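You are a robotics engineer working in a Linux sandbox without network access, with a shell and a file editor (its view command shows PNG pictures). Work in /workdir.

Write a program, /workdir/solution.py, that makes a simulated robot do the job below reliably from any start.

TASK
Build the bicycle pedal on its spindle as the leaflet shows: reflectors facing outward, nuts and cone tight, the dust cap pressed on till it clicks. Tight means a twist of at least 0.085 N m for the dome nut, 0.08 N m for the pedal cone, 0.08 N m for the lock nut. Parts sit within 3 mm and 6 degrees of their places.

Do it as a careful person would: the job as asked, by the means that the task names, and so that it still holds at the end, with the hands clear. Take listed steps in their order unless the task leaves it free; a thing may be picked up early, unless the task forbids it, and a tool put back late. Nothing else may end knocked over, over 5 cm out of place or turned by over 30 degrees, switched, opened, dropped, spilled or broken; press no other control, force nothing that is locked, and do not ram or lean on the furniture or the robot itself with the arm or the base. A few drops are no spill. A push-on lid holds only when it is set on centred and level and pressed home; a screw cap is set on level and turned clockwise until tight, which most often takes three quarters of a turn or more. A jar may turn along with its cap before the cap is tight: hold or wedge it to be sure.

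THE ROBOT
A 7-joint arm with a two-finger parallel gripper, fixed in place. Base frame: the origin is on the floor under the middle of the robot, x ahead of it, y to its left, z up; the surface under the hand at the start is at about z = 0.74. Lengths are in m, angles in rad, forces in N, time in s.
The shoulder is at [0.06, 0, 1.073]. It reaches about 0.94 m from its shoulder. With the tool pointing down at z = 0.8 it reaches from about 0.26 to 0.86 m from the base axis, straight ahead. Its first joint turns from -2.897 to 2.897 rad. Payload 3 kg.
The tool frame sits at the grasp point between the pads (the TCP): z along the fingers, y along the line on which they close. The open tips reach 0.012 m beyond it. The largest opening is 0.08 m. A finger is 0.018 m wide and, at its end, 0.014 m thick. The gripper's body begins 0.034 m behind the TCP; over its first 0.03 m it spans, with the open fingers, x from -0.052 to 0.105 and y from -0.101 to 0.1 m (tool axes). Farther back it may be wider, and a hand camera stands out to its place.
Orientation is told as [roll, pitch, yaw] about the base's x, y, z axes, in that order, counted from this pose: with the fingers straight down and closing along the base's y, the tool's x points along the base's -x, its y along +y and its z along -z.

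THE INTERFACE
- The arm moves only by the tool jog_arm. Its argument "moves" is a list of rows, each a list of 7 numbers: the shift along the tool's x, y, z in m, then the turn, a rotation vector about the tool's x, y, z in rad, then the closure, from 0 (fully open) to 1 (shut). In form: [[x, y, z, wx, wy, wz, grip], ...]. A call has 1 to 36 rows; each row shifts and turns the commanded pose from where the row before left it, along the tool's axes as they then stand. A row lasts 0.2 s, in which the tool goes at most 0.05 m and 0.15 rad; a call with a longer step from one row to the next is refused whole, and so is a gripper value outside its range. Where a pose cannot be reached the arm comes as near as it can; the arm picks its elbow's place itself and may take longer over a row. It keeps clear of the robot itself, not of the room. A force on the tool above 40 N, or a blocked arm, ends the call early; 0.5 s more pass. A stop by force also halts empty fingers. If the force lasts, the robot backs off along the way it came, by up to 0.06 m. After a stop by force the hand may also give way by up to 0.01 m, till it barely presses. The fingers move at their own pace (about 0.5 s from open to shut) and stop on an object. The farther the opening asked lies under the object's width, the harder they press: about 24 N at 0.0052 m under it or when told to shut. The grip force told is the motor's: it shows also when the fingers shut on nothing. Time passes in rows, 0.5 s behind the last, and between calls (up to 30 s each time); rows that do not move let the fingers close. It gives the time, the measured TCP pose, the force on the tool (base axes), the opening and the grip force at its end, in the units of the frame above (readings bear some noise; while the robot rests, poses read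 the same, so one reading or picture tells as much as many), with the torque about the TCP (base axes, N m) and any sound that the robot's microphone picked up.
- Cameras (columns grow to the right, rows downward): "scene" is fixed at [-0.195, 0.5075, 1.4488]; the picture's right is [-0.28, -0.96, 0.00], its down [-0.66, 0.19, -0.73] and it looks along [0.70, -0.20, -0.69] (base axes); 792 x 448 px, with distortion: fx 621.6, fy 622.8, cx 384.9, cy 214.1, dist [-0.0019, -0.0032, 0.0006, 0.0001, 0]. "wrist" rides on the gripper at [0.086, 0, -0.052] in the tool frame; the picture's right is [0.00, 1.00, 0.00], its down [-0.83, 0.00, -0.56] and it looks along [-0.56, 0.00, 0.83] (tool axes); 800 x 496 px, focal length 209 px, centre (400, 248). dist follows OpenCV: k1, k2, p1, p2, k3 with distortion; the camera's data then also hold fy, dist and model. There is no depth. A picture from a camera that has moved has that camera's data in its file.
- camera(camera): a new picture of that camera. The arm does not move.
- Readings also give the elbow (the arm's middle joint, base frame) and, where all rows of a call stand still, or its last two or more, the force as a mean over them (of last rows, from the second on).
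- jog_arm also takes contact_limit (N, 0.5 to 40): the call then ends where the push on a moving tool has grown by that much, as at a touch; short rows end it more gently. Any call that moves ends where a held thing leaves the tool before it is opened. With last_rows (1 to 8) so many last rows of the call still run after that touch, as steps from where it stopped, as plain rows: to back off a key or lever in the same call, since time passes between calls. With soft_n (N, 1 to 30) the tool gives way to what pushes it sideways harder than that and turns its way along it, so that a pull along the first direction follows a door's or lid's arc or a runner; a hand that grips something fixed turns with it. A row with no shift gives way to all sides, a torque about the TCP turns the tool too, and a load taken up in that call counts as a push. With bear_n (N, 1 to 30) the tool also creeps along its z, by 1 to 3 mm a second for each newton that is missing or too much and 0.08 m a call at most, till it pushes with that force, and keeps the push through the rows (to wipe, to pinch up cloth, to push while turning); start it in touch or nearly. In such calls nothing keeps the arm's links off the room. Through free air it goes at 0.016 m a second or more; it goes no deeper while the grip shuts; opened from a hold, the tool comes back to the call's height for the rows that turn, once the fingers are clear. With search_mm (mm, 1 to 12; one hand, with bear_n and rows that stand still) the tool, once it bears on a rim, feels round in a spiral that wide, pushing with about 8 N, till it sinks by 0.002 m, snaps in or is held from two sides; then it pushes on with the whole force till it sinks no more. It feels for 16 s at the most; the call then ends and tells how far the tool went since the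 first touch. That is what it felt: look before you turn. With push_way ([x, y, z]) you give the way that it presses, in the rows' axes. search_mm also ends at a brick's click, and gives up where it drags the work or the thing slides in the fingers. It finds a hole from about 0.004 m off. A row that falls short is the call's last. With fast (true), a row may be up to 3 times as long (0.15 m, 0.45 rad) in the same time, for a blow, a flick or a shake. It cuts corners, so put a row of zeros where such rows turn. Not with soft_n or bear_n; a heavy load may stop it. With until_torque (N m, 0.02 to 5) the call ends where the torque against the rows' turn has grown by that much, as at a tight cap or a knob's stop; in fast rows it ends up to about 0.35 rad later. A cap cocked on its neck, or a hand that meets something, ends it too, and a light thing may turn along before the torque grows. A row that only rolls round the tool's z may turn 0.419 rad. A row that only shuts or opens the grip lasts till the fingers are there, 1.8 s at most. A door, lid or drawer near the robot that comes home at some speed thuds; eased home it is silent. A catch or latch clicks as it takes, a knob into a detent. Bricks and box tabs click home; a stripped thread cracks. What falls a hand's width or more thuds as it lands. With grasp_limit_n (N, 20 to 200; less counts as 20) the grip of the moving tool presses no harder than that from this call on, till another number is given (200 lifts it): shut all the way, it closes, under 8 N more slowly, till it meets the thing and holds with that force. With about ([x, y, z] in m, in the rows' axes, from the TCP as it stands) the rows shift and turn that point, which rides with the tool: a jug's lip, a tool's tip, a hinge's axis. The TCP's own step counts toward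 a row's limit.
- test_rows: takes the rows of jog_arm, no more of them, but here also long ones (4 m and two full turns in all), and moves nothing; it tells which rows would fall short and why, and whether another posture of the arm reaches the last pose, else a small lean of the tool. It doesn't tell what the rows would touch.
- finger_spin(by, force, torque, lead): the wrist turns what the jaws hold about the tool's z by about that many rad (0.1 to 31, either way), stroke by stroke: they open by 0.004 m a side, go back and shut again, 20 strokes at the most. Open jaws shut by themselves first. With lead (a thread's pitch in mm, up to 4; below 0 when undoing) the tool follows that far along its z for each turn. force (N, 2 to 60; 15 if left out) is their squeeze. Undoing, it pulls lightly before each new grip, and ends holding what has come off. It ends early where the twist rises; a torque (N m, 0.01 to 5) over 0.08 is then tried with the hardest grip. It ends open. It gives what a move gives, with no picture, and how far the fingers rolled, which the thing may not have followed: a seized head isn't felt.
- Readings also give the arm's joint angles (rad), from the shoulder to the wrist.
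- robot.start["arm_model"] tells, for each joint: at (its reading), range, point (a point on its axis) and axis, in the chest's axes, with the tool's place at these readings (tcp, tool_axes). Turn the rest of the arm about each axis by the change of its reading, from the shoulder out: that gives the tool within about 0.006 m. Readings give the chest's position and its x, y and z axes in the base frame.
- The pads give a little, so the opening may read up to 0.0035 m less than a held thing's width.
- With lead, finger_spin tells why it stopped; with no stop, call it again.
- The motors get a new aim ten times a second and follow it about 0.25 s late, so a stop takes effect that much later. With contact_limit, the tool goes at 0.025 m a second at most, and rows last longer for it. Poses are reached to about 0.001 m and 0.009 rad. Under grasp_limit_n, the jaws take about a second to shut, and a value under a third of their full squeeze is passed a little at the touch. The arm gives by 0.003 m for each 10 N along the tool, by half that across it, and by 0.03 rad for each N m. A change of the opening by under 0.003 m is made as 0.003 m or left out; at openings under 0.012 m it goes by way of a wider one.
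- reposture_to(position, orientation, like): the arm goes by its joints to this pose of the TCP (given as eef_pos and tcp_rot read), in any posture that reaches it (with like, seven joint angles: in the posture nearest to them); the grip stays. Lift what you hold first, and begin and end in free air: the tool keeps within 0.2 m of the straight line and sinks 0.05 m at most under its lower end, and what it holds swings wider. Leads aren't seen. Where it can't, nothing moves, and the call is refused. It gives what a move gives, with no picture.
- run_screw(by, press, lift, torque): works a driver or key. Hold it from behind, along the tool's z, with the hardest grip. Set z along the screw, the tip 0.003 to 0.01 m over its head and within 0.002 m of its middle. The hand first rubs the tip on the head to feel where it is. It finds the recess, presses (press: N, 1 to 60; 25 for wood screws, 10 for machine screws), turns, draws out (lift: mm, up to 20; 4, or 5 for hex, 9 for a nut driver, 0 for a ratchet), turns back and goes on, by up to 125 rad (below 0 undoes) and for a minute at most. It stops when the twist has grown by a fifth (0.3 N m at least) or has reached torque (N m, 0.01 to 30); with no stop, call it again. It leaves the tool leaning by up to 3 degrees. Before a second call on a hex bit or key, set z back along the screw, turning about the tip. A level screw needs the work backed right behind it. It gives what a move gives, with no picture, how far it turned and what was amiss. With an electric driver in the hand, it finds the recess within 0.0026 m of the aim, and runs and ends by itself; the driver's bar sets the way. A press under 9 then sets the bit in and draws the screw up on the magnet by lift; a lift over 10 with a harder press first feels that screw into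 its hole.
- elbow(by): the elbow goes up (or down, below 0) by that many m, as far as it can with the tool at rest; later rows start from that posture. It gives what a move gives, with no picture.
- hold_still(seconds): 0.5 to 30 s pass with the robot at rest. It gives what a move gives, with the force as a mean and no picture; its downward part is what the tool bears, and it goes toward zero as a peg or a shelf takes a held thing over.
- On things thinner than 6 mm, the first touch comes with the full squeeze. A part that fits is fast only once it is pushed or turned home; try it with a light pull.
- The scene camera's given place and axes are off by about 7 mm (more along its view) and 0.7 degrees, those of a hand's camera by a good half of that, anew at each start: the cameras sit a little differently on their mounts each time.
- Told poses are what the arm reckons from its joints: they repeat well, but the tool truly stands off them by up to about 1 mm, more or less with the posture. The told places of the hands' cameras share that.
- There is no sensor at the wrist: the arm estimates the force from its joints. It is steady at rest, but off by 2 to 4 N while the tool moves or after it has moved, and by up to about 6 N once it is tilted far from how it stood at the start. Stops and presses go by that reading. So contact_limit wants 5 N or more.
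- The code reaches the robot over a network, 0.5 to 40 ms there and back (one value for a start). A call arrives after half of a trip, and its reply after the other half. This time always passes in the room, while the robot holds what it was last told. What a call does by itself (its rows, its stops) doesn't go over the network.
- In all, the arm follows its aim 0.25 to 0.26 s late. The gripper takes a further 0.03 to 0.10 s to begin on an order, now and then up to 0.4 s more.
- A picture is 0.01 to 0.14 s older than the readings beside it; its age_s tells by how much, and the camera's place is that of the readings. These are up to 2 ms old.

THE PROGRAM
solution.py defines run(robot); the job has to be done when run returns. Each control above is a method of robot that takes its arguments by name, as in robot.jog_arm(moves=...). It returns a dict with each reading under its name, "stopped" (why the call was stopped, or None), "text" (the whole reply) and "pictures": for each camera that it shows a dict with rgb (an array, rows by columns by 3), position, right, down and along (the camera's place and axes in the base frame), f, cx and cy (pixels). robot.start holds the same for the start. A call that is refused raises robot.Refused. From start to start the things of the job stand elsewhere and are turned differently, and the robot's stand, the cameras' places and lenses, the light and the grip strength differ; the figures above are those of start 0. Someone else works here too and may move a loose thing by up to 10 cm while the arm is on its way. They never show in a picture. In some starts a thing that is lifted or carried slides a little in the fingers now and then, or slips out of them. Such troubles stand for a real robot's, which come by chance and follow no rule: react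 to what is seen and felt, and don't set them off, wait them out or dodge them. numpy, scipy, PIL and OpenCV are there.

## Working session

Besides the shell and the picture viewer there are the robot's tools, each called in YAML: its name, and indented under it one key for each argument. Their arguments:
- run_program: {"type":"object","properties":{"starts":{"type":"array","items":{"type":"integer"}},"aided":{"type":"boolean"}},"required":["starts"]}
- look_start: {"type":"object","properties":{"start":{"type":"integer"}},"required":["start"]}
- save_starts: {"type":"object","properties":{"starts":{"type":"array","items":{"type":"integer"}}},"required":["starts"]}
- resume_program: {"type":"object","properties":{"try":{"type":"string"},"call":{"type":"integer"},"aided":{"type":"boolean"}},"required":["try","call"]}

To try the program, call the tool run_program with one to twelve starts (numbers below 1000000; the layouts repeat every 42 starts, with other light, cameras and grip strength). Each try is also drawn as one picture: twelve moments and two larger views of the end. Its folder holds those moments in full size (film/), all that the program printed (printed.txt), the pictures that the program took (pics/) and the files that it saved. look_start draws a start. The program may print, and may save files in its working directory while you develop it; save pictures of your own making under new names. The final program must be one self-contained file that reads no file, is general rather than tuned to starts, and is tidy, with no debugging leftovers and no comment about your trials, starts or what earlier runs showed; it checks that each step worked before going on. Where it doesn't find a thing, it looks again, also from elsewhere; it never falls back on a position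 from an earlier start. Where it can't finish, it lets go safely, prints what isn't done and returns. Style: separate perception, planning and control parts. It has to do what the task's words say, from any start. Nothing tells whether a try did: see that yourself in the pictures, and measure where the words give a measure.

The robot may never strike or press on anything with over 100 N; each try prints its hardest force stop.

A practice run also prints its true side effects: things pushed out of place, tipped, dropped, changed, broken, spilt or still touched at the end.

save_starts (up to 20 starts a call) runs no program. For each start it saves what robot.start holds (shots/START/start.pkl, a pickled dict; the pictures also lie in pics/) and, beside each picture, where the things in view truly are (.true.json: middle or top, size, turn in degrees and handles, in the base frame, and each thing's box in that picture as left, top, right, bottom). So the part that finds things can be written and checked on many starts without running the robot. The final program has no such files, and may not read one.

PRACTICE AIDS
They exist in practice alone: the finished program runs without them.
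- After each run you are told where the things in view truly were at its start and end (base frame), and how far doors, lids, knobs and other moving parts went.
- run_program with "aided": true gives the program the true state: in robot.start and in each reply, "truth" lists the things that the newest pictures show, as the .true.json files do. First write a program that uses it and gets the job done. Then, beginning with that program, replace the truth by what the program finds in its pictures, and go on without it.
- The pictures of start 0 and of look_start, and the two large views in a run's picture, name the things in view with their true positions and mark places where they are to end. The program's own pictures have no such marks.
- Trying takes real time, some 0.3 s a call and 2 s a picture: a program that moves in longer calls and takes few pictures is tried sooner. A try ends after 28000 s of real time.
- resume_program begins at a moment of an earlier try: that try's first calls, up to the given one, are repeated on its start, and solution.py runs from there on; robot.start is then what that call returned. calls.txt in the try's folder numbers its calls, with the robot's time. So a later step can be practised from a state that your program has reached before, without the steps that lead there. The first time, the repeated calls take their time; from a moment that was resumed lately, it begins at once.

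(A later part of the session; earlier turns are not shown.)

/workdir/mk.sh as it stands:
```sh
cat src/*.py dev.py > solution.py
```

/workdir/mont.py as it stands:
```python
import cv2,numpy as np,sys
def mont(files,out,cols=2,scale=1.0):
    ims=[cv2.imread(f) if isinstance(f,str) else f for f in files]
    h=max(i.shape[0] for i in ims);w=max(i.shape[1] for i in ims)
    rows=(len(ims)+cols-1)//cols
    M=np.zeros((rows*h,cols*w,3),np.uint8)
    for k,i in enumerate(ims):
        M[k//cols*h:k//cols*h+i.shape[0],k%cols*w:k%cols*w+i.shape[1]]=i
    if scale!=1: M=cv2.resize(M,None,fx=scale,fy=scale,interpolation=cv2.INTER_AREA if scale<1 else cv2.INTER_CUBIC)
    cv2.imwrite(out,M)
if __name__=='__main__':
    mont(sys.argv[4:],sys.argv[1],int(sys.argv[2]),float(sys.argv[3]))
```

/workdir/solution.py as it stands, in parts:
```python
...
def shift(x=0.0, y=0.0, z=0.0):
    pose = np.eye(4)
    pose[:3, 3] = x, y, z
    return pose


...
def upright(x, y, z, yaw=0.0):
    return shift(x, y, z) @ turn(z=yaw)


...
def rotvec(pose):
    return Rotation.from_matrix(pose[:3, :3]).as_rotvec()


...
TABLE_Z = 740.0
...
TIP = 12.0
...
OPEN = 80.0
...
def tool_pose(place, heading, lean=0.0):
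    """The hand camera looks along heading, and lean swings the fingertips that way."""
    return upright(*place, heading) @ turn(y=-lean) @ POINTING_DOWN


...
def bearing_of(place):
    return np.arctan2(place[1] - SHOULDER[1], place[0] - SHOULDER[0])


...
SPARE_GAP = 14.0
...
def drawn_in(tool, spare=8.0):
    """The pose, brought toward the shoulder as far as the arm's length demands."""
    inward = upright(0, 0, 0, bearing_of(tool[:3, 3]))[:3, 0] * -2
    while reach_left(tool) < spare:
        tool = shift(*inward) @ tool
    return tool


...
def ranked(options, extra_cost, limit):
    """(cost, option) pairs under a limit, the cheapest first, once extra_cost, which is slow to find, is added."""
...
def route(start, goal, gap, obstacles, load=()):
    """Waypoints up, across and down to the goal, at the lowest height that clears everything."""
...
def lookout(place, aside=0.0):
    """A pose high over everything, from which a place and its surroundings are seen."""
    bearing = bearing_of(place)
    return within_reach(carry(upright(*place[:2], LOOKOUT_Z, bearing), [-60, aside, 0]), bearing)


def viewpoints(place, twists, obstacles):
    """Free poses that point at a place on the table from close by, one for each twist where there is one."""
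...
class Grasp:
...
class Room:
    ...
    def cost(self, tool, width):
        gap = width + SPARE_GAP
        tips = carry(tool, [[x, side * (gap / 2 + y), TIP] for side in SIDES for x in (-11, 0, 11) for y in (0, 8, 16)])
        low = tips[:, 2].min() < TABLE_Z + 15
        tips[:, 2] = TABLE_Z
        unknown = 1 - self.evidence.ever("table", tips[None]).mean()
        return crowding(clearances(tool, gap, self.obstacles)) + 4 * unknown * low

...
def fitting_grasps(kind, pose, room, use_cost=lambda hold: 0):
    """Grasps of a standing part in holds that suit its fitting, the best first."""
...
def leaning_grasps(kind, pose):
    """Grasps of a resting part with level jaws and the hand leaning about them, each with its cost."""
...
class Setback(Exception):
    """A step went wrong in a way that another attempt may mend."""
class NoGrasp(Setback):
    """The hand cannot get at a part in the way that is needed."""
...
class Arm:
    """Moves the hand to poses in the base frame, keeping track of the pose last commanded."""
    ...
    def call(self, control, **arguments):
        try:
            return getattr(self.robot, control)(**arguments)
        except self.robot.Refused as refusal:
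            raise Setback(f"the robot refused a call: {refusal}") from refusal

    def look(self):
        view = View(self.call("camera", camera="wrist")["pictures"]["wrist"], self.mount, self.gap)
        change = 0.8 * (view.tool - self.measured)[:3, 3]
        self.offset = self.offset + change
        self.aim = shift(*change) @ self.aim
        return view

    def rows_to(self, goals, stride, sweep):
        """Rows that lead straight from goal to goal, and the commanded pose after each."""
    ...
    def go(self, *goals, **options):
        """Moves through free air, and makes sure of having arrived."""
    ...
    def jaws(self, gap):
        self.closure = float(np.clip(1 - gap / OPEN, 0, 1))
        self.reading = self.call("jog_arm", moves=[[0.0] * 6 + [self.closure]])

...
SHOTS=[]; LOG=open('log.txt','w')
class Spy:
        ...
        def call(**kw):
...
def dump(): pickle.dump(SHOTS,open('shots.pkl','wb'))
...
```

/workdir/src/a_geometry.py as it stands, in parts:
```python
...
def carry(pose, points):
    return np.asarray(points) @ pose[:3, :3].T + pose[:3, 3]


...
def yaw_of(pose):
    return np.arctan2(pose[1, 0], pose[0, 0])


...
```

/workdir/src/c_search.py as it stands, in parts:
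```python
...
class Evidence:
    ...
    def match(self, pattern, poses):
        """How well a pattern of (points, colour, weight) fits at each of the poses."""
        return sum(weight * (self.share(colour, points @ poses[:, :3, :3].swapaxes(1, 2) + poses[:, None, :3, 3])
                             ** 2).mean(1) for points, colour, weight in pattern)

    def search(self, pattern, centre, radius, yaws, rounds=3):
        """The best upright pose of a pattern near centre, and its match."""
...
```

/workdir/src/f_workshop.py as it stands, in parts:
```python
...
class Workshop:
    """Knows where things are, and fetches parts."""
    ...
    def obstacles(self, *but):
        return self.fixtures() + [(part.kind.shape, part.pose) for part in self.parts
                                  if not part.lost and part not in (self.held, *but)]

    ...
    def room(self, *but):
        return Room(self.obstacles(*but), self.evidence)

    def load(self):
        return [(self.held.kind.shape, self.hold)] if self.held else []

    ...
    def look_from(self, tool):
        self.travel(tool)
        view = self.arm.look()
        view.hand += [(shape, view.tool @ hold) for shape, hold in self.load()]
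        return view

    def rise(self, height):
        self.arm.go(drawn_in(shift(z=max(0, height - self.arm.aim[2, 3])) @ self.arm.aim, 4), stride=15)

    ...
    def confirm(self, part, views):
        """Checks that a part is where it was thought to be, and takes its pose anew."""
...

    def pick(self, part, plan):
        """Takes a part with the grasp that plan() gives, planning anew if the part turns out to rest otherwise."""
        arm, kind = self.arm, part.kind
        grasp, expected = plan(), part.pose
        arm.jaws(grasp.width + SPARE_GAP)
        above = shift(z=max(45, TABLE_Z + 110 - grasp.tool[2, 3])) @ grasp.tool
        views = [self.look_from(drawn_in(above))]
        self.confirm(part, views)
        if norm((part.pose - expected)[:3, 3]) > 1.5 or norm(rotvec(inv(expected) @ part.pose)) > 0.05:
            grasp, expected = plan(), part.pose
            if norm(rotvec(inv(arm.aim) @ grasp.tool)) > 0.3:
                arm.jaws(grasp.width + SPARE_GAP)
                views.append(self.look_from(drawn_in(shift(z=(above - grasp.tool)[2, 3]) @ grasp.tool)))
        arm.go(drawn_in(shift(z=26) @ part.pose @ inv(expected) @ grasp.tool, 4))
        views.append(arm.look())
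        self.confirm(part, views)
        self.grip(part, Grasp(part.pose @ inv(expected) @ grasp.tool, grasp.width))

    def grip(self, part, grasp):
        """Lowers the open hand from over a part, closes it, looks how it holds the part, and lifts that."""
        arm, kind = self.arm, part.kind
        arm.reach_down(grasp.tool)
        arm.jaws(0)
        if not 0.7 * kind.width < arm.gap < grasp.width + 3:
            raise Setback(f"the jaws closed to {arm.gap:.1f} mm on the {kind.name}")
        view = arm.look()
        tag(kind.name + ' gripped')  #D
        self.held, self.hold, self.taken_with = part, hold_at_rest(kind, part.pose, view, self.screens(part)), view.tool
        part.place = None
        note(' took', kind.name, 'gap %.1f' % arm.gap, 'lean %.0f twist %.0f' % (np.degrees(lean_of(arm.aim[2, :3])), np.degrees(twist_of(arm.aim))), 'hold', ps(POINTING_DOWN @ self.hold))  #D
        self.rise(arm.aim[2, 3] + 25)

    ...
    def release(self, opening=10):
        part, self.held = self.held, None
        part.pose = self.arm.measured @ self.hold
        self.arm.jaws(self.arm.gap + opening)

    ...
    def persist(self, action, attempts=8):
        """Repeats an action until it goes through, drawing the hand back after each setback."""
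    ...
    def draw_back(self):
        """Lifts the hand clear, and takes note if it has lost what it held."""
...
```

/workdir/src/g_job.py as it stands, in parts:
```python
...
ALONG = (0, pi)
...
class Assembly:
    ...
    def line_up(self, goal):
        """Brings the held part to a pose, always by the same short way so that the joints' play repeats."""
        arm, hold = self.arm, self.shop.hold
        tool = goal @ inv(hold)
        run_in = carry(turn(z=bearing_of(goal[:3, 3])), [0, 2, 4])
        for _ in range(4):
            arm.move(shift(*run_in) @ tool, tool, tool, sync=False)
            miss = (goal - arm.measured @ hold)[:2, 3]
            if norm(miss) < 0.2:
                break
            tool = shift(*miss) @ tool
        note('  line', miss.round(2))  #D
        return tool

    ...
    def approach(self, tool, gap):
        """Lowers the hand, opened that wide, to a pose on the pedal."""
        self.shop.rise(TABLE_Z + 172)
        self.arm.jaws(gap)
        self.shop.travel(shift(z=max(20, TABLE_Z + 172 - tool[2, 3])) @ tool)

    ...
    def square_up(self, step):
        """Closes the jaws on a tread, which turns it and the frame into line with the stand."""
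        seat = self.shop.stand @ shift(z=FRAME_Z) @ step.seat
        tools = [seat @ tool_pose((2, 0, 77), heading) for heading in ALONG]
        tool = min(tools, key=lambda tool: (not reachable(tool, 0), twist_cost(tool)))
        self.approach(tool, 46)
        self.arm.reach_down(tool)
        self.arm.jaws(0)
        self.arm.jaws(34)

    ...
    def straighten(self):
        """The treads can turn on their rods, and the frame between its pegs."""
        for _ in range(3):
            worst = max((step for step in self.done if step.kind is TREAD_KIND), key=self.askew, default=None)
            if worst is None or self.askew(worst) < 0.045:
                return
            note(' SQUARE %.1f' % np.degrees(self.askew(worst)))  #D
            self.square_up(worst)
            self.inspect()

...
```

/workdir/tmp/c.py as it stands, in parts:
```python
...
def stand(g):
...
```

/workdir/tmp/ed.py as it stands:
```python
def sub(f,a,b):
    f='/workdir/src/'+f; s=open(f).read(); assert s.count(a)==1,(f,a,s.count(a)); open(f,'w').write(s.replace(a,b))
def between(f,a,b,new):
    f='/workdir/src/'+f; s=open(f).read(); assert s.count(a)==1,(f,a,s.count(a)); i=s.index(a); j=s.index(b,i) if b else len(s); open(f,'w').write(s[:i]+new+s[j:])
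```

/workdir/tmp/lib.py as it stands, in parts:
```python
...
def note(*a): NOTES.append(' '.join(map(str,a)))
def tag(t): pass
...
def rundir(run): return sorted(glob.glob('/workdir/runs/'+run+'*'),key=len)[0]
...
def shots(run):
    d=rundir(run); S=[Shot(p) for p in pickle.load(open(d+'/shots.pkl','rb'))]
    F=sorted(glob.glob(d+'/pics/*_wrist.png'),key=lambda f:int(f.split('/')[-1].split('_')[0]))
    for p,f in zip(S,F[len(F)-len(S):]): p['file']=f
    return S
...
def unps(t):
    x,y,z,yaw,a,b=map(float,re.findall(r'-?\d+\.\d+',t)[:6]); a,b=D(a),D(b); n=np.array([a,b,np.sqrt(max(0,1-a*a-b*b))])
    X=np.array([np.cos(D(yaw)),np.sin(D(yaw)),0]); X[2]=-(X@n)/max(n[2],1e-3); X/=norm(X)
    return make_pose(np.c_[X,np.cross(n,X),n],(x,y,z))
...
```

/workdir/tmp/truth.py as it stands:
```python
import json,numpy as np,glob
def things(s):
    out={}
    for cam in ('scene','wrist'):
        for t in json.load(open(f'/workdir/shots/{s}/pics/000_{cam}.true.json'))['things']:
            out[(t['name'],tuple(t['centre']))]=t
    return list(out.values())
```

```bash
cd /workdir; cat > tmp/y1.py <<'E'
exec(open('/workdir/tmp/lib.py').read())
for run in sys.argv[1:]:
    L=open(rundir(run)+'/log.txt').read(); S=shots(run); stand=unps(re.search(r'# stand (\(.*?\))',L)[1]); sy=np.degrees(yaw_of(stand)); print(run,'stand',sy)
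    row=[]
    def w(a): return (a-sy+90)%180-90
    for l in L.split('\n'):
        m=re.search(r'camera wrist shot (\d+)',l)
        if m: shot=int(m[1])
        if l.startswith('#  frame'):
            fy=np.degrees(yaw_of(unps(l[8:]))); fy=(fy+90)%180-90; F=stand@unps(l[8:]); row=[]
        if l.startswith('#  seen tread'):
            row.append(fy+np.degrees(yaw_of(unps(l[13:]))))
            if len(row)==2:
                T=S[shot]['truth']; on=[t for t in T if norm(np.array(t['centre'][:2])*1000-stand[:2,3])<40]
                tr=sorted([t for t in on if 'tread' in t['name']],key=lambda t:-carry(inv(F),np.array(t['centre'])*1000)[0])
                print('  meas f %.1f t %.1f %.1f | true'%(fy,*row),' '.join('%s %.0f'%(t['name'].split()[-1][:2],w(t['yaw'])) for t in [t for t in on if 'frame' in t['name'] or 'plate' in t['name']]+tr))
        if 'SQUARE' in l or 'STEP' in l: print(l)
E
python3 tmp/y1.py 029_start5 | sed -n '1p;/STEP end/,$p'
```

```text
029_start5 stand 135.0
# STEP end plate
  meas f -2.0 t -0.5 -3.3 | true fr -2 pl -3 tr 0 tr -3
# STEP dome nut
  meas f -1.4 t 4.2 -2.3 | true fr -1 pl -1 tr 5 tr -4
#  SQUARE 5.6
  meas f -0.3 t 4.3 -4.0 | true fr -2 pl -2 tr 4 tr -4
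#  SQUARE 4.6
  meas f -1.2 t 3.9 -4.8 | true fr -2 pl -2 tr 4 tr -4
#  SQUARE 5.1
  meas f -0.5 t 4.3 -3.9 | true fr -2 pl -1 tr 4 tr -4
# STEP dome nut
  meas f -1.0 t 5.5 -0.4 | true fr 1 pl 1 tr 6 tr -2
#  SQUARE 6.5
  meas f 0.3 t 4.3 -3.3 | true fr -1 pl -1 tr 4 tr -3
#  SQUARE 4.0
  meas f -0.4 t 3.4 -4.0 | true fr -1 pl -1 tr 4 tr -3
#  SQUARE 3.8
  meas f -0.9 t 3.6 -3.3 | true fr -1 pl -1 tr 4 tr -3
# STEP upper ball race
  meas f -0.6 t 3.2 -4.1 | true fr -1 pl -1 tr 4 tr -3
#  SQUARE 3.8
  meas f -1.4 t 2.7 -4.4 | true fr -2 pl -2 tr 3 tr -4
#  SQUARE 4.1
  meas f -0.9 t 3.1 -3.9 | true fr -2 pl -1 tr 3 tr -4
#  SQUARE 4.0
  meas f -0.9 t 3.3 -3.7 | true fr -1 pl -1 tr 3 tr -3
# STEP cone
  meas f -0.1 t 3.4 -2.0 | true fr -1 pl -1 tr 3 tr -3
#  SQUARE 3.5
  meas f -1.0 t 3.1 -3.5 | true fr -2 pl -1 tr 2 tr -4
#  SQUARE 4.1
  meas f -0.5 t 2.4 -3.5 | true fr -1 pl -1 tr 2 tr -4
#  SQUARE 3.0
  meas f 1.3 t 0.8 -0.9 | true fr 0 pl 0 tr 4 tr -2
# STEP lock nut
  meas f 1.3 t 3.6 -1.4 | true fr 0 pl 0 tr 4 tr -2
#  SQUARE 2.7
  meas f 0.9 t 2.5 -3.2 | true fr -1 pl -1 tr 2 tr -3
#  SQUARE 4.1
  meas f 0.7 t 3.9 -0.6 | true fr 0 pl 0 tr 4 tr -2
#  SQUARE 3.2
  meas f 0.3 t 2.7 -3.0 | true fr -1 pl 0 tr 3 tr -3
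# STEP dust cap
  meas f 0.2 t 2.2 -3.6 | true fr -1 pl 0 tr 3 tr -3
#  SQUARE 3.8
  meas f -0.5 t 5.7 1.3 | true fr 1 pl 1 tr 4 tr -1
#  SQUARE 6.2
  meas f -1.3 t 2.1 -3.4 | true fr -1 pl -1 tr 2 tr -3
#  SQUARE 3.4
  meas f -1.2 t 1.6 -3.8 | true fr -2 pl -1 tr 2 tr -3
```

```bash
cd /workdir; python3 - <<'E'
exec(open('tmp/ed.py').read())
sub('g_job.py','tools = [seat @ tool_pose((2, 0, 77), heading) for heading in ALONG]','tools = [seat @ tool_pose((16, 0, 61.5), heading) for heading in ALONG]')
sub('g_job.py','self.approach(tool, 46)','self.approach(tool, 52)')
sub('g_job.py','''        for _ in range(3):
            worst =''','''        for _ in range(4):
            worst =''')
between('f_workshop.py','    def pick(self, part, plan):','    def grip(self','''    def pick(self, part, plan):
        """Takes a part with the grasp that plan() gives, planning anew if the part turns out to rest otherwise."""
        def as_expected(distance, angle):
            change = inv(expected) @ part.pose
            return norm(change[:3, 3]) < distance and norm(rotvec(change)) < angle

        arm, views = self.arm, []
        for distance in (1.5, 3, 5, 5):
            grasp, expected = plan(), part.pose
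            if not views or norm(rotvec(inv(arm.aim) @ grasp.tool)) > 0.3 or norm((arm.aim - grasp.tool)[:2, 3]) > 25:
                self.rise(TABLE_Z + 110)
                arm.jaws(grasp.width + SPARE_GAP)
                views.append(self.look_from(drawn_in(shift(z=max(45, TABLE_Z + 110 - grasp.tool[2, 3])) @ grasp.tool)))
                self.confirm(part, views)
            if as_expected(distance, distance / 30):
                arm.go(drawn_in(shift(z=26) @ part.pose @ inv(expected) @ grasp.tool, 4))
                views.append(arm.look())
                self.confirm(part, views)
                if as_expected(distance + 3, 0.2):
                    return self.grip(part, Grasp(part.pose @ inv(expected) @ grasp.tool, grasp.width))
        raise Setback(f"the pictures of the {part.kind.name} do not agree")

''')
E
cat > tmp/exp_drop.py <<'E'

def run(robot):
    robot=Spy(robot); shop=Workshop(Arm(robot)); arm=robot.arm=shop.arm
    try:
        shop.persist(shop.survey,3)
        rng=np.random.default_rng(int(abs(shop.stand[0,3])*7))
        order=sorted(shop.parts,key=lambda p:rng.random()+(not p.kind.tall)*.4)
        for part in order:
            if part.lost: continue
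            def plan():
                for g in fitting_grasps(part.kind,part.pose,shop.room(part)): return g
                for c,g in ranked(leaning_grasps(part.kind,part.pose),lambda g:shop.room(part).cost(g.tool,g.width),10): return g
                raise NoGrasp('no grasp')
            try:
                shop.pick(part,plan)
                hang=max(TIP,carry(shop.hold,part.kind.shape.skeleton)[:,2].max())
                p=shop.stand[:3,3]+[rng.uniform(-20,20),rng.uniform(-20,20),150+hang]
                goal=drawn_in(tool_pose(p,bearing_of(p)+rng.uniform(-1,2)))
                rows,poses=arm.rows_to(route(arm.aim,goal,arm.gap,shop.obstacles(),shop.load())+[goal]*3,40,.14)
                k=int(rng.integers(2,len(rows))); first=max(0,k-30)
                if first: arm.reading=arm.call('jog_arm',moves=rows[:first])
                arm.closure=1-(arm.gap+12)/OPEN; rows=rows[first:k+3]
                for r in rows[k-first:]: r[6]=arm.closure
                arm.reading=arm.call('jog_arm',moves=rows); arm.aim=arm.measured; shop.held=None; part.lost=True; part.place=None
                at=arm.aim[:3,3].copy(); shop.rise(TABLE_Z+230); arm.jaws(60)
                arm.call('hold_still',seconds=2)
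                shop.look_from(lookout(at)); tag('above')
                key={'cone':'cone','dust cap':'cap','frame':'frame','ball race':'race'}.get(part.kind.name,part.kind.name)
                known=[carry(q.pose,q.kind.shape.middle) for q in shop.parts if not q.lost and q.kind is part.kind]+[c for kk,c in DROPPED if kk is part.kind]
                T=[t for t in SHOTS[-1]['truth'] if key in t['name'] and all(norm(1000*np.array(t['centre'])-c)>8 for c in known)]
                if not T: note('DROP',part.kind.name,'not seen',at.round()); continue
                t=min(T,key=lambda t:norm(1000*np.array(t['centre'])-at)); c=1000*np.array(t['centre']); DROPPED.append((part.kind,c))
                n0=len(SHOTS)
                for tool in viewpoints(c,(0,1.6,pi),shop.obstacles()): shop.look_from(tool); tag('close')
                note('DROP',part.kind.name,'shots',n0-1,len(SHOTS)-1,'from',at.round(),t)
            except Setback as e:
                note('SETBACK',part.kind.name,e); shop.draw_back()
                if shop.held: shop.release()
        around = carry(upright(*shop.stand[:3, 3], yaw_of(shop.leaflet)),[[0, -170, 0], [-220, -170, 0], [-220, 40, 0], [220, 40, 0], [220, -170, 0]])
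        for tw,pl in ((.3,around),(2.4,around[::-1])):
            for p in pl:
                for tool in viewpoints(p,(tw,),shop.obstacles()): shop.look_from(tool); tag('around')
    finally: dump()
DROPPED=[]
E
sh mk.sh; cat tmp/exp_drop.py >> solution.py; python3 -c "
import pickle;exec(open('tmp/lib.py').read());print(sorted({t['name'] for p in shots('029_start7')[:12] for t in p['truth']}))"
```

```text
['bell dome', 'bell striker', 'dome nut', 'dust cap', 'end plate', 'hub ball race', 'lock nut', 'pawl', 'pedal ball race', 'pedal cone', 'pedal frame', 'pedal leaflet', 'pedal parts board', 'pedal reflector', 'rubber tread', 'snap ring']
```

run_program:
  starts: [3,13,14,15,17,18]
  aided: true

```text
start 3: the program ran to its end; ended at 475 s after 299 calls; force stops 0; side effects: none; picture: runs/030_start3/film.png
truly, at the start (base frame, m): pedal ball race middle [0.506, 0.266, 0.762], turned -48.0 degrees; pedal ball race middle [0.548, 0.314, 0.762], turned -48.0 degrees; pedal frame middle [0.208, 0.666, 0.782], turned 48.0 degrees; rubber tread middle [0.441, 0.521, 0.774], turned 16.0 degrees; pedal reflector middle [0.468, 0.403, 0.779], turned 132.0 degrees; rubber tread middle [0.32, 0.394, 0.774], turned -57.0 degrees; pedal reflector middle [0.501, 0.366, 0.779], turned -48.0 degrees; end plate middle [0.443, 0.334, 0.764], turned -48.0 degrees; dome nut middle [0.501, 0.592, 0.747], turned 159.0 degrees; dome nut middle [0.245, 0.387, 0.747], turned 67.0 degrees; pedal cone middle [0.267, 0.621, 0.745], turned -159.0 degrees; lock nut middle [0.505, 0.543, 0.744], turned -65.0 degrees; dust cap middle [0.25, 0.509, 0.757], turned 27.0 degrees
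truly, at the end (base frame, m):

start 13: the program ran to its end; ended at 470 s after 291 calls; force stops 0; side effects: pedal tread0 on the floor; picture: runs/030_start13/film.png
truly, at the start (base frame, m): pedal ball race middle [0.595, 0.387, 0.762], turned -46.0 degrees; pedal ball race middle [0.635, 0.436, 0.762], turned -46.0 degrees; pedal frame middle [0.407, 0.717, 0.782], turned 112.0 degrees; rubber tread middle [0.202, 0.679, 0.774], turned -20.0 degrees; pedal reflector middle [0.551, 0.522, 0.779], turned 134.0 degrees; rubber tread middle [0.407, 0.482, 0.774], turned -87.0 degrees; pedal reflector middle [0.586, 0.486, 0.779], turned -46.0 degrees; end plate middle [0.529, 0.452, 0.764], turned -46.0 degrees; dome nut middle [0.615, 0.54, 0.747], turned -172.0 degrees; dome nut middle [0.378, 0.589, 0.747], turned -3.0 degrees; pedal cone middle [0.53, 0.339, 0.745], turned -57.0 degrees; lock nut middle [0.452, 0.429, 0.744], turned 49.0 degrees; dust cap middle [0.278, 0.785, 0.757], turned 147.0 degrees
truly, at the end (base frame, m): pedal ball race middle [0.573, 0.426, 0.755], turned -32.0 degrees; pedal ball race middle [0.551, 0.521, 0.768], turned -69.0 degrees; rubber tread middle [-0.016, 0.969, 0.034], turned 92.0 degrees; pedal reflector middle [0.592, 0.561, 0.743], turned -5.0 degrees; rubber tread middle [0.439, 0.471, 0.753], turned -88.0 degrees; pedal reflector middle [0.613, 0.452, 0.753], turned -33.0 degrees; end plate middle [0.547, 0.431, 0.752], turned -53.0 degrees; dome nut middle [0.615, 0.54, 0.747], turned -173.0 degrees; dome nut middle [0.396, 0.59, 0.747], turned 8.0 degrees; pedal cone middle [0.465, 0.609, 0.884], turned -39.0 degrees; lock nut middle [0.445, 0.43, 0.744], turned 70.0 degrees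; dust cap middle [0.278, 0.785, 0.757], turned 147.0 degrees; pedal parts board middle [0.571, 0.451, 0.753], turned -46.0 degrees; pawl middle [0.149, 0.828, 0.757], turned -45.0 degrees; hub ball race middle [0.18, 0.859, 0.762], turned -45.0 degrees; pawl middle [0.114, 0.863, 0.757], turned -45.0 degrees

start 14: the program ran to its end; ended at 493 s after 307 calls; force stops 0; side effects: none; picture: runs/030_start14/film.png
truly, at the start (base frame, m): pedal ball race middle [0.521, 0.353, 0.762], turned -47.0 degrees; pedal ball race middle [0.562, 0.401, 0.762], turned -47.0 degrees; pedal frame middle [0.11, 0.585, 0.782], turned 10.0 degrees; rubber tread middle [0.385, 0.63, 0.774], turned 130.0 degrees; pedal reflector middle [0.479, 0.488, 0.779], turned 133.0 degrees; rubber tread middle [0.236, 0.456, 0.774], turned -84.0 degrees; pedal reflector middle [0.514, 0.452, 0.779], turned -47.0 degrees; end plate middle [0.456, 0.418, 0.764], turned -47.0 degrees; dome nut middle [0.444, 0.538, 0.747], turned -80.0 degrees; dome nut middle [0.253, 0.545, 0.747], turned 53.0 degrees; pedal cone middle [0.478, 0.276, 0.745], turned -61.0 degrees; lock nut middle [0.406, 0.348, 0.744], turned 9.0 degrees; dust cap middle [0.486, 0.592, 0.757], turned -119.0 degrees; pedal parts board middle [0.498, 0.417, 0.753], turned -47.0 degrees
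truly, at the end (base frame, m):

start 15: the program ran to its end; ended at 489 s after 299 calls; force stops 0; side effects: none; picture: runs/030_start15/film.png
truly, at the start (base frame, m): pedal ball race middle [0.358, -0.565, 0.762], turned -131.0 degrees; pedal ball race middle [0.41, -0.601, 0.762], turned -131.0 degrees; pedal frame middle [0.71, -0.362, 0.782], turned -157.0 degrees; rubber tread middle [0.633, -0.549, 0.774], turned -155.0 degrees; pedal reflector middle [0.489, -0.511, 0.779], turned 49.0 degrees; rubber tread middle [0.629, -0.208, 0.774], turned -112.0 degrees; pedal reflector middle [0.457, -0.548, 0.779], turned -131.0 degrees; end plate middle [0.418, -0.494, 0.764], turned -131.0 degrees; dome nut middle [0.653, -0.429, 0.747], turned -80.0 degrees; dome nut middle [0.631, -0.347, 0.747], turned 9.0 degrees; pedal cone middle [0.284, -0.45, 0.745], turned -22.0 degrees; lock nut middle [0.555, -0.454, 0.744], turned -26.0 degrees; dust cap middle [0.557, -0.294, 0.757], turned -5.0 degrees
truly, at the end (base frame, m): pedal ball race middle [0.466, -0.46, 0.752], turned -104.0 degrees; pedal ball race middle [0.426, -0.576, 0.752], turned 53.0 degrees; pedal frame middle [0.745, -0.149, 0.759], turned 158.0 degrees; rubber tread middle [0.596, -0.515, 0.753], turned -35.0 degrees; pedal reflector middle [0.565, -0.31, 0.743], turned 121.0 degrees; rubber tread middle [0.817, -0.282, 0.753], turned 20.0 degrees; pedal reflector middle [0.41, -0.514, 0.769], turned -162.0 degrees; end plate middle [0.418, -0.494, 0.764], turned -131.0 degrees; dome nut middle [0.649, -0.428, 0.747], turned -80.0 degrees; dome nut middle [0.654, -0.546, 0.746], turned -1.0 degrees; pedal cone middle [0.631, -0.279, 0.749], turned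 144.0 degrees; lock nut middle [0.543, -0.45, 0.744], turned -3.0 degrees; dust cap middle [0.715, -0.366, 0.757], turned 138.0 degrees; pedal parts board middle [0.42, -0.537, 0.753], turned -131.0 degrees

start 17: the program ran to its end; ended at 502 s after 309 calls; force stops 1, the hardest at 40 N; side effects: none; picture: runs/030_start17/film.png
truly, at the start (base frame, m): pedal ball race middle [0.548, 0.303, 0.762], turned -65.0 degrees; pedal ball race middle [0.602, 0.336, 0.762], turned -65.0 degrees; pedal frame middle [0.334, 0.613, 0.782], turned -91.0 degrees; rubber tread middle [0.448, 0.287, 0.774], turned 30.0 degrees; pedal reflector middle [0.552, 0.445, 0.779], turned 115.0 degrees; rubber tread middle [0.337, 0.393, 0.774], turned 3.0 degrees; pedal reflector middle [0.573, 0.4, 0.779], turned -65.0 degrees; end plate middle [0.508, 0.386, 0.764], turned -65.0 degrees; dome nut middle [0.52, 0.219, 0.747], turned 15.0 degrees; dome nut middle [0.693, 0.446, 0.747], turned -121.0 degrees; pedal cone middle [0.269, 0.402, 0.745], turned -174.0 degrees; lock nut middle [0.373, 0.32, 0.744], turned 75.0 degrees; dust cap middle [0.199, 0.586, 0.757], turned 3.0 degrees; pedal parts board middle [0.547, 0.371, 0.753], turned -65.0 degrees
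truly, at the end (base frame, m): pedal ball race middle [0.587, 0.349, 0.752], turned -161.0 degrees; pedal frame middle [0.253, 0.616, 0.754], turned -111.0 degrees; rubber tread middle [0.494, 0.474, 0.758], turned 10.0 degrees; pedal reflector middle [0.44, 0.401, 0.749], turned -155.0 degrees; rubber tread middle [0.349, 0.407, 0.774], turned -25.0 degrees; pedal reflector middle [0.469, 0.454, 0.749], turned -65.0 degrees; end plate middle [0.427, 0.459, 0.767], turned -110.0 degrees; dome nut middle [0.447, 0.176, 0.747], turned 12.0 degrees; dome nut middle [0.308, 0.563, 0.746], turned 163.0 degrees; pedal cone middle [0.269, 0.402, 0.745], turned -174.0 degrees; lock nut middle [0.359, 0.532, 0.747], turned -81.0 degrees; dust cap middle [0.584, 0.128, 0.755], turned -162.0 degrees; pedal parts board middle [0.547, 0.371, 0.753], turned -65.0 degrees; pawl middle [0.079, 0.687, 0.757], turned -45.0 degrees; hub ball race middle [0.11, 0.718, 0.762], turned -45.0 degrees

start 18: the program ran to its end; ended at 507 s after 314 calls; force stops 0; side effects: none; picture: runs/030_start18/film.png
truly, at the start (base frame, m): pedal ball race middle [0.469, 0.453, 0.762], turned -32.0 degrees; pedal ball race middle [0.496, 0.51, 0.762], turned -32.0 degrees; pedal frame middle [0.17, 0.737, 0.782], turned 106.0 degrees; rubber tread middle [0.126, 0.616, 0.774], turned -85.0 degrees; pedal reflector middle [0.394, 0.573, 0.779], turned 148.0 degrees; rubber tread middle [0.088, 0.845, 0.774], turned -45.0 degrees; pedal reflector middle [0.437, 0.547, 0.779], turned -32.0 degrees; end plate middle [0.39, 0.499, 0.764], turned -32.0 degrees; dome nut middle [0.305, 0.366, 0.747], turned 95.0 degrees; dome nut middle [0.161, 0.509, 0.747], turned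 -131.0 degrees; pedal cone middle [0.446, 0.686, 0.745], turned 169.0 degrees; lock nut middle [0.425, 0.349, 0.744], turned -22.0 degrees; dust cap middle [0.037, 0.689, 0.757], turned -127.0 degrees
truly, at the end (base frame, m): pedal ball race middle [0.331, 0.569, 0.742], turned 7.0 degrees; pedal ball race middle [0.485, 0.523, 0.752], turned -17.0 degrees; pedal frame middle [0.131, 0.94, 0.755], turned 133.0 degrees; rubber tread middle [0.504, 0.622, 0.752], turned -88.0 degrees; pedal reflector middle [0.227, 0.544, 0.743], turned 176.0 degrees; rubber tread middle [0.336, 0.589, 0.767], turned -49.0 degrees; pedal reflector middle [0.342, 0.599, 0.75], turned -45.0 degrees; end plate middle [0.354, 0.561, 0.771], turned -41.0 degrees; dome nut middle [0.389, 0.337, 0.747], turned 99.0 degrees; dome nut middle [0.175, 0.524, 0.747], turned -127.0 degrees; pedal cone middle [0.446, 0.686, 0.745], turned 169.0 degrees; lock nut middle [0.307, 0.633, 0.774], turned 48.0 degrees; pedal parts board middle [0.431, 0.509, 0.753], turned -32.0 degrees
```

```bash
cd /workdir; python3 - <<'E'
import re,glob
for d in sorted(glob.glob('runs/030_*')):
    L=open(d+'/log.txt').read(); print(d[9:],re.search(r'# stand \((.*?) yaw',L)[1])
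    for l in L.split('\n'):
        if l.startswith('# SETBACK'): print('   ',l[:90])
        if l.startswith('# DROP'):
            m=re.match(r'# DROP (.*?) shots (\d+) (\d+) from (\[.*?\]) (.*)',l)
            if not m: print(l); continue
            t=eval(m[5]); f=[float(x) for x in m[4][1:-1].split()]
            print('  %-10s %s-%s dz%3.0f d%4.0f z%s tilt %s'%(m[1],m[2],m[3],f[2]-740,((f[0]-1000*t['centre'][0])**2+(f[1]-1000*t['centre'][1])**2)**.5,[round(1000*z-740) for z in t['foot_top_z']],t['tilt']))
E
```

```text
start13 465.09 607.78 740.00
  tread      13-16 dz221 d 612 z[-740, -672] tilt 0
  reflector  20-23 dz234 d  85 z[0, 6] tilt 90
  lock nut   27-30 dz188 d  10 z[0, 8] tilt 0
  reflector  34-37 dz234 d  80 z[10, 16] tilt 90
  tread      41-44 dz221 d 141 z[0, 27] tilt 90
  ball race  48-51 dz186 d  69 z[26, 31] tilt 0
  ball race  55-58 dz188 d  58 z[9, 21] tilt 17
  dome nut   62-65 dz188 d  29 z[0, 15] tilt 0
  frame      69-72 dz230 d 283 z[0, 84] tilt 0
  cone       76-79 dz162 d   9 z[132, 156] tilt 32
    # SETBACK dome nut the hand does not come down to the part
    # SETBACK end plate the end plate is not where it was
    # SETBACK dust cap the dust cap is not where it was
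start14 359.56 571.72 740.00
  reflector  13-16 dz210 d  61 z[0, 20] tilt 104
  tread      20-23 dz211 d 164 z[0, 27] tilt 90
  dome nut   27-30 dz163 d  15 z[27, 46] tilt 90
  cone       34-37 dz162 d  59 z[0, 10] tilt 0
  tread      41-44 dz245 d  88 z[0, 24] tilt 90
  frame      48-51 dz256 d 193 z[-7, 35] tilt 92
  reflector  55-58 dz209 d  99 z[0, 21] tilt 105
  ball race  62-65 dz162 d  77 z[0, 5] tilt 180
  lock nut   69-72 dz162 d   6 z[30, 46] tilt 49
  ball race  76-79 dz187 d  51 z[10, 15] tilt 180
    # SETBACK dust cap the dust cap is not where it was
# DROP end plate not seen [349. 558. 903.]
# DROP dome nut not seen [403. 552. 928.]
start15 535.83 -393.68 740.00
  tread      13-16 dz245 d  84 z[0, 27] tilt 90
  tread      20-23 dz246 d 308 z[0, 27] tilt 90
    # SETBACK lock nut the lock nut is not where it was
  frame      28-31 dz256 d 304 z[-8, 46] tilt 100
    # SETBACK end plate no grasp
  ball race  35-38 dz188 d  79 z[10, 15] tilt 0
  reflector  42-45 dz209 d  71 z[0, 6] tilt 90
  reflector  49-52 dz234 d  63 z[26, 32] tilt 90
  cone       56-59 dz163 d 133 z[-4, 22] tilt 90
  dust cap   63-66 dz208 d 173 z[0, 35] tilt 180
  dome nut   70-73 dz188 d 184 z[-3, 16] tilt 90
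  dome nut   77-80 dz187 d 103 z[0, 15] tilt 0
  ball race  84-87 dz187 d  46 z[10, 15] tilt 180
start17 392.91 465.51 740.00
  frame      13-16 dz256 d 184 z[-7, 35] tilt 92
  tread      20-23 dz222 d  92 z[0, 36] tilt 80
  reflector  27-30 dz234 d  13 z[0, 19] tilt 102
  tread      34-37 dz246 d  11 z[0, 68] tilt 0
  dome nut   41-44 dz162 d 122 z[-3, 16] tilt 90
  dust cap   48-51 dz183 d 372 z[-4, 34] tilt 90
    # SETBACK dome nut the dome nut is not where it was
  reflector  57-60 dz209 d  82 z[0, 17] tilt 99
  ball race  64-67 dz188 d  32 z[10, 15] tilt 180
  lock nut   71-74 dz163 d  52 z[-4, 18] tilt 90
  end plate  78-81 dz162 d  34 z[-3, 56] tilt 47
  ball race  85-88 dz187 d  93 z[10, 15] tilt 180
    # SETBACK cone the hand does not come down to the part
start18 289.07 642.07 740.00
  reflector  13-16 dz234 d  57 z[0, 22] tilt 76
  reflector  20-23 dz209 d 109 z[0, 6] tilt 90
  ball race  27-30 dz161 d  77 z[0, 5] tilt 0
  frame      34-37 dz231 d 317 z[-11, 41] tilt 95
    # SETBACK cone the arm does not reach its goal
  lock nut   41-44 dz164 d   1 z[30, 38] tilt 0
  tread      48-51 dz220 d 200 z[0, 24] tilt 90
  ball race  55-58 dz187 d  57 z[10, 15] tilt 180
  tread      62-65 dz211 d  70 z[2, 51] tilt 73
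    # SETBACK dome nut the jaws closed to 0.0 mm on the dome nut
  end plate  71-74 dz187 d  44 z[10, 51] tilt 25
  dome nut   78-81 dz187 d  80 z[0, 15] tilt 0
  dust cap   85-88 dz207 d 156 z[-5, 36] tilt 90
start3 359.53 501.08 740.00
  reflector  13-16 dz210 d  98 z[0, 6] tilt 90
  tread      20-23 dz221 d  66 z[0, 56] tilt 118
  dome nut   27-30 dz162 d   0 z[30, 45] tilt 0
  cone       34-37 dz162 d  99 z[0, 10] tilt 180
  tread      41-44 dz245 d  95 z[0, 35] tilt 97
  frame      48-51 dz256 d  23 z[-7, 35] tilt 92
  reflector  55-58 dz209 d  60 z[-1, 21] tilt 103
  ball race  62-65 dz162 d   1 z[30, 35] tilt 0
# DROP lock nut not seen [355. 482. 903.]
# DROP ball race not seen [444. 359. 928.]
# DROP dust cap not seen [349. 487. 948.]
# DROP end plate not seen [402. 402. 927.]
    # SETBACK dome nut the dome nut is not where it was
```

```bash
cd /workdir
sh mk.sh; python3 -c "import ast;ast.parse(open('solution.py').read())"
```

```text
(no output)
```

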